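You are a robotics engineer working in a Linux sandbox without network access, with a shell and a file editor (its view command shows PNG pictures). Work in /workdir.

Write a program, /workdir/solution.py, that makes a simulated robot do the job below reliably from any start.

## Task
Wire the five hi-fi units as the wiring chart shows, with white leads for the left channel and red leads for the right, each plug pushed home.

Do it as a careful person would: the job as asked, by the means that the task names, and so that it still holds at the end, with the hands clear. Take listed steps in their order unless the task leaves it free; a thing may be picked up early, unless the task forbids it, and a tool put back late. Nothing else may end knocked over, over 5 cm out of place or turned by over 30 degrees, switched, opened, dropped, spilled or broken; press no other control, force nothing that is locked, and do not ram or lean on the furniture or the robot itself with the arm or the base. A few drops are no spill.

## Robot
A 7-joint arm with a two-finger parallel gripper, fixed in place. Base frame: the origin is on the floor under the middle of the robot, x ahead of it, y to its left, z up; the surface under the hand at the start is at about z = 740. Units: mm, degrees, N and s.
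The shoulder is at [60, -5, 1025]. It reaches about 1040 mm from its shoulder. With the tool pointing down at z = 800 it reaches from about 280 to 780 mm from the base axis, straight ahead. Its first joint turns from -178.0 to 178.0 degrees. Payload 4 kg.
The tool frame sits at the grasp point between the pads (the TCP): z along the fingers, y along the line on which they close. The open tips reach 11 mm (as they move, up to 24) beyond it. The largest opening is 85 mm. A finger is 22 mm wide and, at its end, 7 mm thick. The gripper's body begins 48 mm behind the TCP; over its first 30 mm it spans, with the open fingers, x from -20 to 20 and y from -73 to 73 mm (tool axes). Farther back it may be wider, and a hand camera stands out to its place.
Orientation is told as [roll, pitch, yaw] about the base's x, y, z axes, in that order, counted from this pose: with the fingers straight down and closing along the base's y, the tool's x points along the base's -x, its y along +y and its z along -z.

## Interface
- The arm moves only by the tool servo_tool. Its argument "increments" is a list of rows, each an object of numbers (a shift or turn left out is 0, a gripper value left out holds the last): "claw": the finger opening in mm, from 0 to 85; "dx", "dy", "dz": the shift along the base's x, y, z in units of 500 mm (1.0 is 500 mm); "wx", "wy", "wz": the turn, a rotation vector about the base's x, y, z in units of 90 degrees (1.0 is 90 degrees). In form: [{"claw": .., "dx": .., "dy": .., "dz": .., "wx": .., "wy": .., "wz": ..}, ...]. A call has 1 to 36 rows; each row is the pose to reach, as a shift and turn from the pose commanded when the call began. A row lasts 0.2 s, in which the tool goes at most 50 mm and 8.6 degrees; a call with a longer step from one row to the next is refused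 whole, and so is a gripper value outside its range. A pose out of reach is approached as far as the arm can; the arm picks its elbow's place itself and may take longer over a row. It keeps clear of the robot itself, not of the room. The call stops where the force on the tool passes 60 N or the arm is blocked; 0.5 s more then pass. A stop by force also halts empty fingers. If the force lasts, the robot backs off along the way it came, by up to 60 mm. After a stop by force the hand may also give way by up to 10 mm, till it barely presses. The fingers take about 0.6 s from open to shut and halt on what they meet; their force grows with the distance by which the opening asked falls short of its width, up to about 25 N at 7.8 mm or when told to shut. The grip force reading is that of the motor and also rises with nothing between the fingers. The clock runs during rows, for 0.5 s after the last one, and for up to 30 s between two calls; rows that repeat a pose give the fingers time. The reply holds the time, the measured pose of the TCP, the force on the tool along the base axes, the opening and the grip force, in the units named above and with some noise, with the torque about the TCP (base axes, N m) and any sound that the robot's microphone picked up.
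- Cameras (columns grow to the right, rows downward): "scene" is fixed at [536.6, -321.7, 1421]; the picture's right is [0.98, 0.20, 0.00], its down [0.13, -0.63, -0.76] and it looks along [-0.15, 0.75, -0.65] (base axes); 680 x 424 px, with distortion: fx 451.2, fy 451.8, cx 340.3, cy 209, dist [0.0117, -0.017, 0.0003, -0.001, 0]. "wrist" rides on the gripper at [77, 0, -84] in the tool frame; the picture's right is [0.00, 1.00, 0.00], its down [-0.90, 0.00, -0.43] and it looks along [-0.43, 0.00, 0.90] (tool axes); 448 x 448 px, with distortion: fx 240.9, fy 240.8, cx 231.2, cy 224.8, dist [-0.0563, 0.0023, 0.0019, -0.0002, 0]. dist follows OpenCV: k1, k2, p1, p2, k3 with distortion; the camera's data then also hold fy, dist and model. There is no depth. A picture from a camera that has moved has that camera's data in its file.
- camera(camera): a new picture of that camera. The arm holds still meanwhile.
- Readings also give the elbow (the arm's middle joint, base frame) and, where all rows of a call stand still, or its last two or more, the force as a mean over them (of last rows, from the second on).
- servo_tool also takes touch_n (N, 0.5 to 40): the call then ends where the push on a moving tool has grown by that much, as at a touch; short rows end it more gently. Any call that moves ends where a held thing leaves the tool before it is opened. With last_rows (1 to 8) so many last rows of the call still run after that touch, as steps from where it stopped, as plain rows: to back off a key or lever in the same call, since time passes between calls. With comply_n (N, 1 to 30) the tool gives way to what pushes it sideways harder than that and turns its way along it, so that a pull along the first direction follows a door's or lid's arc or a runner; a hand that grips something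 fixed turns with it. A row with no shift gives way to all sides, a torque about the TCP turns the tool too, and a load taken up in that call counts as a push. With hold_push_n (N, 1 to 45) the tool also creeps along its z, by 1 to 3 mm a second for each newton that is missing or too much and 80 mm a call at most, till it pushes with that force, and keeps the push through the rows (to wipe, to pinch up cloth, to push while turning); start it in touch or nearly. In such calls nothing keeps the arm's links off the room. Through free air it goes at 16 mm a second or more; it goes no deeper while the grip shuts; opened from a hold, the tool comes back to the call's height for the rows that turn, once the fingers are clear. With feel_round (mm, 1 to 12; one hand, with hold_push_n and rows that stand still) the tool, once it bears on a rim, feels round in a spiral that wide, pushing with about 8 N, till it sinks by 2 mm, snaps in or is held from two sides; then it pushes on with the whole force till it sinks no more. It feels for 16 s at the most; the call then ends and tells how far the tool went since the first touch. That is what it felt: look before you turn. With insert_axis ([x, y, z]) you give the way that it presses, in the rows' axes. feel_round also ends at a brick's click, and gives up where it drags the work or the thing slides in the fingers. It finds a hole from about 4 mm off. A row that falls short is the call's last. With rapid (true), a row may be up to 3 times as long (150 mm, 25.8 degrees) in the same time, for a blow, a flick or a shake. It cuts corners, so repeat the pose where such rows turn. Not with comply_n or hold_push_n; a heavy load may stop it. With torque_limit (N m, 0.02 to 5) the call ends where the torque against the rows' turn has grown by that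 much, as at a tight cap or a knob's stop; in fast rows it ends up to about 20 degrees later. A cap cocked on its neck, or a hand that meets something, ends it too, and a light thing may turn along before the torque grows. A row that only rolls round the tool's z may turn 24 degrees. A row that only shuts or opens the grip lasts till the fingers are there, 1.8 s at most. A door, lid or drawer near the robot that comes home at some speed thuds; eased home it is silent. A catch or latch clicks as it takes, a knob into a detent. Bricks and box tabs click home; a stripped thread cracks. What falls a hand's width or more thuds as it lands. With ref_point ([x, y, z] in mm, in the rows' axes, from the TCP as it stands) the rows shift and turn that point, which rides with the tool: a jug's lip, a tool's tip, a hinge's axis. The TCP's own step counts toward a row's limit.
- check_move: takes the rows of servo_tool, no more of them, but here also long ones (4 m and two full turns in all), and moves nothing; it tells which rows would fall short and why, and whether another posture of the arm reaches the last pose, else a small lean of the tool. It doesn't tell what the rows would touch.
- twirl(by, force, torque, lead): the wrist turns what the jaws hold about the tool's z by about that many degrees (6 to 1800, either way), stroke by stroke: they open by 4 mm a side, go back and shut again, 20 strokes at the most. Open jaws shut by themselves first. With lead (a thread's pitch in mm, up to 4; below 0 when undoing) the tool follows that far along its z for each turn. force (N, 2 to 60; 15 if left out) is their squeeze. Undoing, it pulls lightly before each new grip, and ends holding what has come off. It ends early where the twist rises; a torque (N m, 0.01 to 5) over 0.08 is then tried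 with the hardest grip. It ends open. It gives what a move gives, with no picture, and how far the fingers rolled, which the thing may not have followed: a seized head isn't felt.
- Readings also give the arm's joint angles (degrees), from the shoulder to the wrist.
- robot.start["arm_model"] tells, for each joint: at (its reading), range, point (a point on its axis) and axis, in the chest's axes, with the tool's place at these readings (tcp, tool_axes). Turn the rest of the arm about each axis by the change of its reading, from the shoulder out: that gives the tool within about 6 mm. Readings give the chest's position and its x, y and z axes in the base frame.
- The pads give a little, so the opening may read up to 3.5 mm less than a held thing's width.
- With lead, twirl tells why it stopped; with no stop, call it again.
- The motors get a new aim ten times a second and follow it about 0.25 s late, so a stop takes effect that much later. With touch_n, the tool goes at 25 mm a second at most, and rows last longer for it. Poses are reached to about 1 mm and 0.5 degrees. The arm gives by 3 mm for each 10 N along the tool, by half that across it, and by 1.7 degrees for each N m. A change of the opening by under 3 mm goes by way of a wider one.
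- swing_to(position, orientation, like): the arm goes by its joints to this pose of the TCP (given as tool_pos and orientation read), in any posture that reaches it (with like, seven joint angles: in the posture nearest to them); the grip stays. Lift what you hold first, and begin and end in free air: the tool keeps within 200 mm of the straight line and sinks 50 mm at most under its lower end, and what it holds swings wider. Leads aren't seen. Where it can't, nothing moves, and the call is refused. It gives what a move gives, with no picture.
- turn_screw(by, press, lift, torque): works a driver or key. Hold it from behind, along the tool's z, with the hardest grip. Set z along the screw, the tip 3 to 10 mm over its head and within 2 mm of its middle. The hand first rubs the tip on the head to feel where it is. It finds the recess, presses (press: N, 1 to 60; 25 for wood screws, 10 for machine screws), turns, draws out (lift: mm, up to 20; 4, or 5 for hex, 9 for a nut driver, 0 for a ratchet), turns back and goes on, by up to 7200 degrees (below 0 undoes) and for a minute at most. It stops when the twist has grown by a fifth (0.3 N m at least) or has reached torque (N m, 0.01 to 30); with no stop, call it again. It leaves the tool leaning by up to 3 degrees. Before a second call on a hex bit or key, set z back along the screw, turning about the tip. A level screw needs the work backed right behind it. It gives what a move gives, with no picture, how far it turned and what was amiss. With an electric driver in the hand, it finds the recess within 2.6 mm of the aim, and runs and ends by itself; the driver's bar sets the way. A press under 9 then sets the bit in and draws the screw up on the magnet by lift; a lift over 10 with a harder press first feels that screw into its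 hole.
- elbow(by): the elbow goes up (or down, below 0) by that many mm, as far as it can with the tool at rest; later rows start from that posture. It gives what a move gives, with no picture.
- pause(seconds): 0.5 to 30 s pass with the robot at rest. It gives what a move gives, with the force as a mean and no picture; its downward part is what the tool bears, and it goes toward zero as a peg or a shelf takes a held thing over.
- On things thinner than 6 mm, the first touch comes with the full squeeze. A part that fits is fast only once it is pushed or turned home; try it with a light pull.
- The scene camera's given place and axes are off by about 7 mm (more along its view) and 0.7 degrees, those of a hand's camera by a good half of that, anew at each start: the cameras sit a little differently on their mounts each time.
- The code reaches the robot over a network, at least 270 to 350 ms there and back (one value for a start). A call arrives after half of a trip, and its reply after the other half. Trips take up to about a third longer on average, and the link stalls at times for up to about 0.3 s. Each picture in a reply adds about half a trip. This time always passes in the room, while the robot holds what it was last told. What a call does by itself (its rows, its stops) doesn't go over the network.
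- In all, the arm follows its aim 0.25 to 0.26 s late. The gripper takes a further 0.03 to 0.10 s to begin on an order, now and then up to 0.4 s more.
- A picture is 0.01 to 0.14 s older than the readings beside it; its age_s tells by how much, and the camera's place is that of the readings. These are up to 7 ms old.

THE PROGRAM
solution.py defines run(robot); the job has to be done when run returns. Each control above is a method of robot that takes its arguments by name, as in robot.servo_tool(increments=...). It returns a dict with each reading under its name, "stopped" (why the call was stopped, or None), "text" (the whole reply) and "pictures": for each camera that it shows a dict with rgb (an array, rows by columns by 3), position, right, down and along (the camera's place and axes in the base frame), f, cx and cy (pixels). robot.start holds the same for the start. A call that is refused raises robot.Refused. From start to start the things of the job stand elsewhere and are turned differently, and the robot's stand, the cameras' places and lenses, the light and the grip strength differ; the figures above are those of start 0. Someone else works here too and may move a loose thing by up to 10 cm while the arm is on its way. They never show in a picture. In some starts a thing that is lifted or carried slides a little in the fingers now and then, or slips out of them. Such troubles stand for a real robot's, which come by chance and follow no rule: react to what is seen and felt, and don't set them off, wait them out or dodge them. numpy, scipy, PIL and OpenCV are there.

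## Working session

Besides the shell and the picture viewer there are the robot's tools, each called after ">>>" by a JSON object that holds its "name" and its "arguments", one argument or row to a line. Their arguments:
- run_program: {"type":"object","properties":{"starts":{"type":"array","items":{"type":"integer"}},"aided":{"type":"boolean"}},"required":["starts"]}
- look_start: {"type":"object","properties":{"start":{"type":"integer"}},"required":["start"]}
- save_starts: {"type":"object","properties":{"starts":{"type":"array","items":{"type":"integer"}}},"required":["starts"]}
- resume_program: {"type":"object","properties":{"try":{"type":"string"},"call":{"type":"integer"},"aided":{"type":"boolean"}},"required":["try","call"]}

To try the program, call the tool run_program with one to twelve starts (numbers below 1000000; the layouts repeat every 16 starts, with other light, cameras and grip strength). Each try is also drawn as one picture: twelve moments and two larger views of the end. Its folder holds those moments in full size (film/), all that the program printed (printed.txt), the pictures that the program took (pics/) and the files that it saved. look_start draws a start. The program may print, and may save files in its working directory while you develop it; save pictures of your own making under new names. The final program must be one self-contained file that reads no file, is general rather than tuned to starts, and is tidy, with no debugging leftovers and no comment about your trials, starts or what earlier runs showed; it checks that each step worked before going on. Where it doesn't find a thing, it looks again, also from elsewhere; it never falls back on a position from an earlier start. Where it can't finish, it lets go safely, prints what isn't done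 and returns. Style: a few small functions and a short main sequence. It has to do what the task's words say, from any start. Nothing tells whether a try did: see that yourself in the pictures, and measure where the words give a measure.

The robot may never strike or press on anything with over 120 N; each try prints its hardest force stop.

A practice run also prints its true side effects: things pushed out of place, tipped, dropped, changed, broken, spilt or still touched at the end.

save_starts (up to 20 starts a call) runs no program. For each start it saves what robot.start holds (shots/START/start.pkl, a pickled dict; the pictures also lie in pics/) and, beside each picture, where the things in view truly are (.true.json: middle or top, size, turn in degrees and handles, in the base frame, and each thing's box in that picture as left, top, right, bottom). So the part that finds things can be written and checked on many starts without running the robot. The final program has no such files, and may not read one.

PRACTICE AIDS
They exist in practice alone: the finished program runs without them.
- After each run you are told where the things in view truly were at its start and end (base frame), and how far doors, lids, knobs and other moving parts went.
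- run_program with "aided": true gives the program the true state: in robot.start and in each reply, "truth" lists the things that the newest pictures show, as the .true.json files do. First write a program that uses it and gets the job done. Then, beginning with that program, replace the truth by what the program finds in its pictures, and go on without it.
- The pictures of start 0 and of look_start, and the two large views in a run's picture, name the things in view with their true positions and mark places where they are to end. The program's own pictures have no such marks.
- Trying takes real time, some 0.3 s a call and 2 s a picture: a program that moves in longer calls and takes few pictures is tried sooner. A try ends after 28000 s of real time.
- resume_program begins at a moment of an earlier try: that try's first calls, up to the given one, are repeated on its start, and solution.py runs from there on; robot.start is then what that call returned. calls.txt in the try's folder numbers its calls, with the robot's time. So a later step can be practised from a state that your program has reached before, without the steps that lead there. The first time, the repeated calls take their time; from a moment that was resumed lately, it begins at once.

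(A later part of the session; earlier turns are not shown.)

View /workdir/pics/a.png

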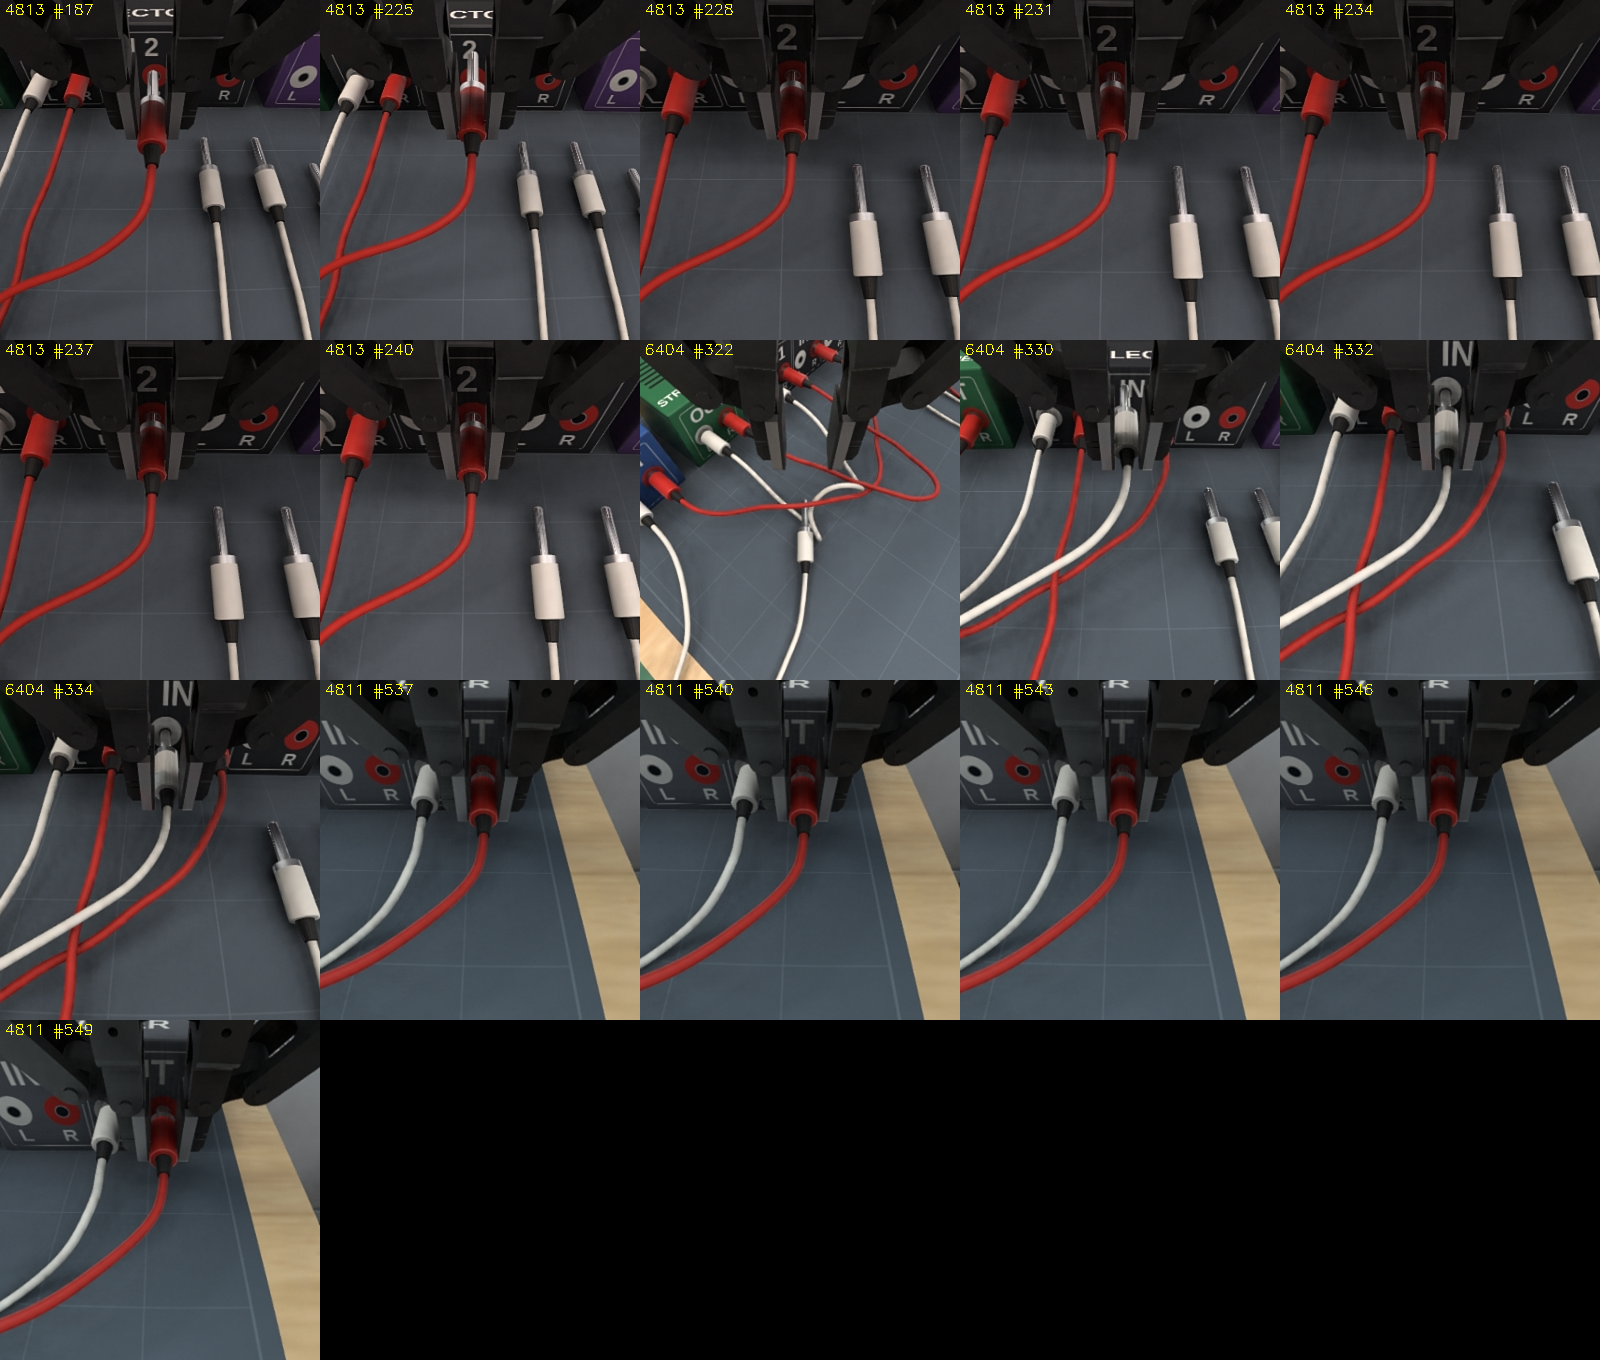

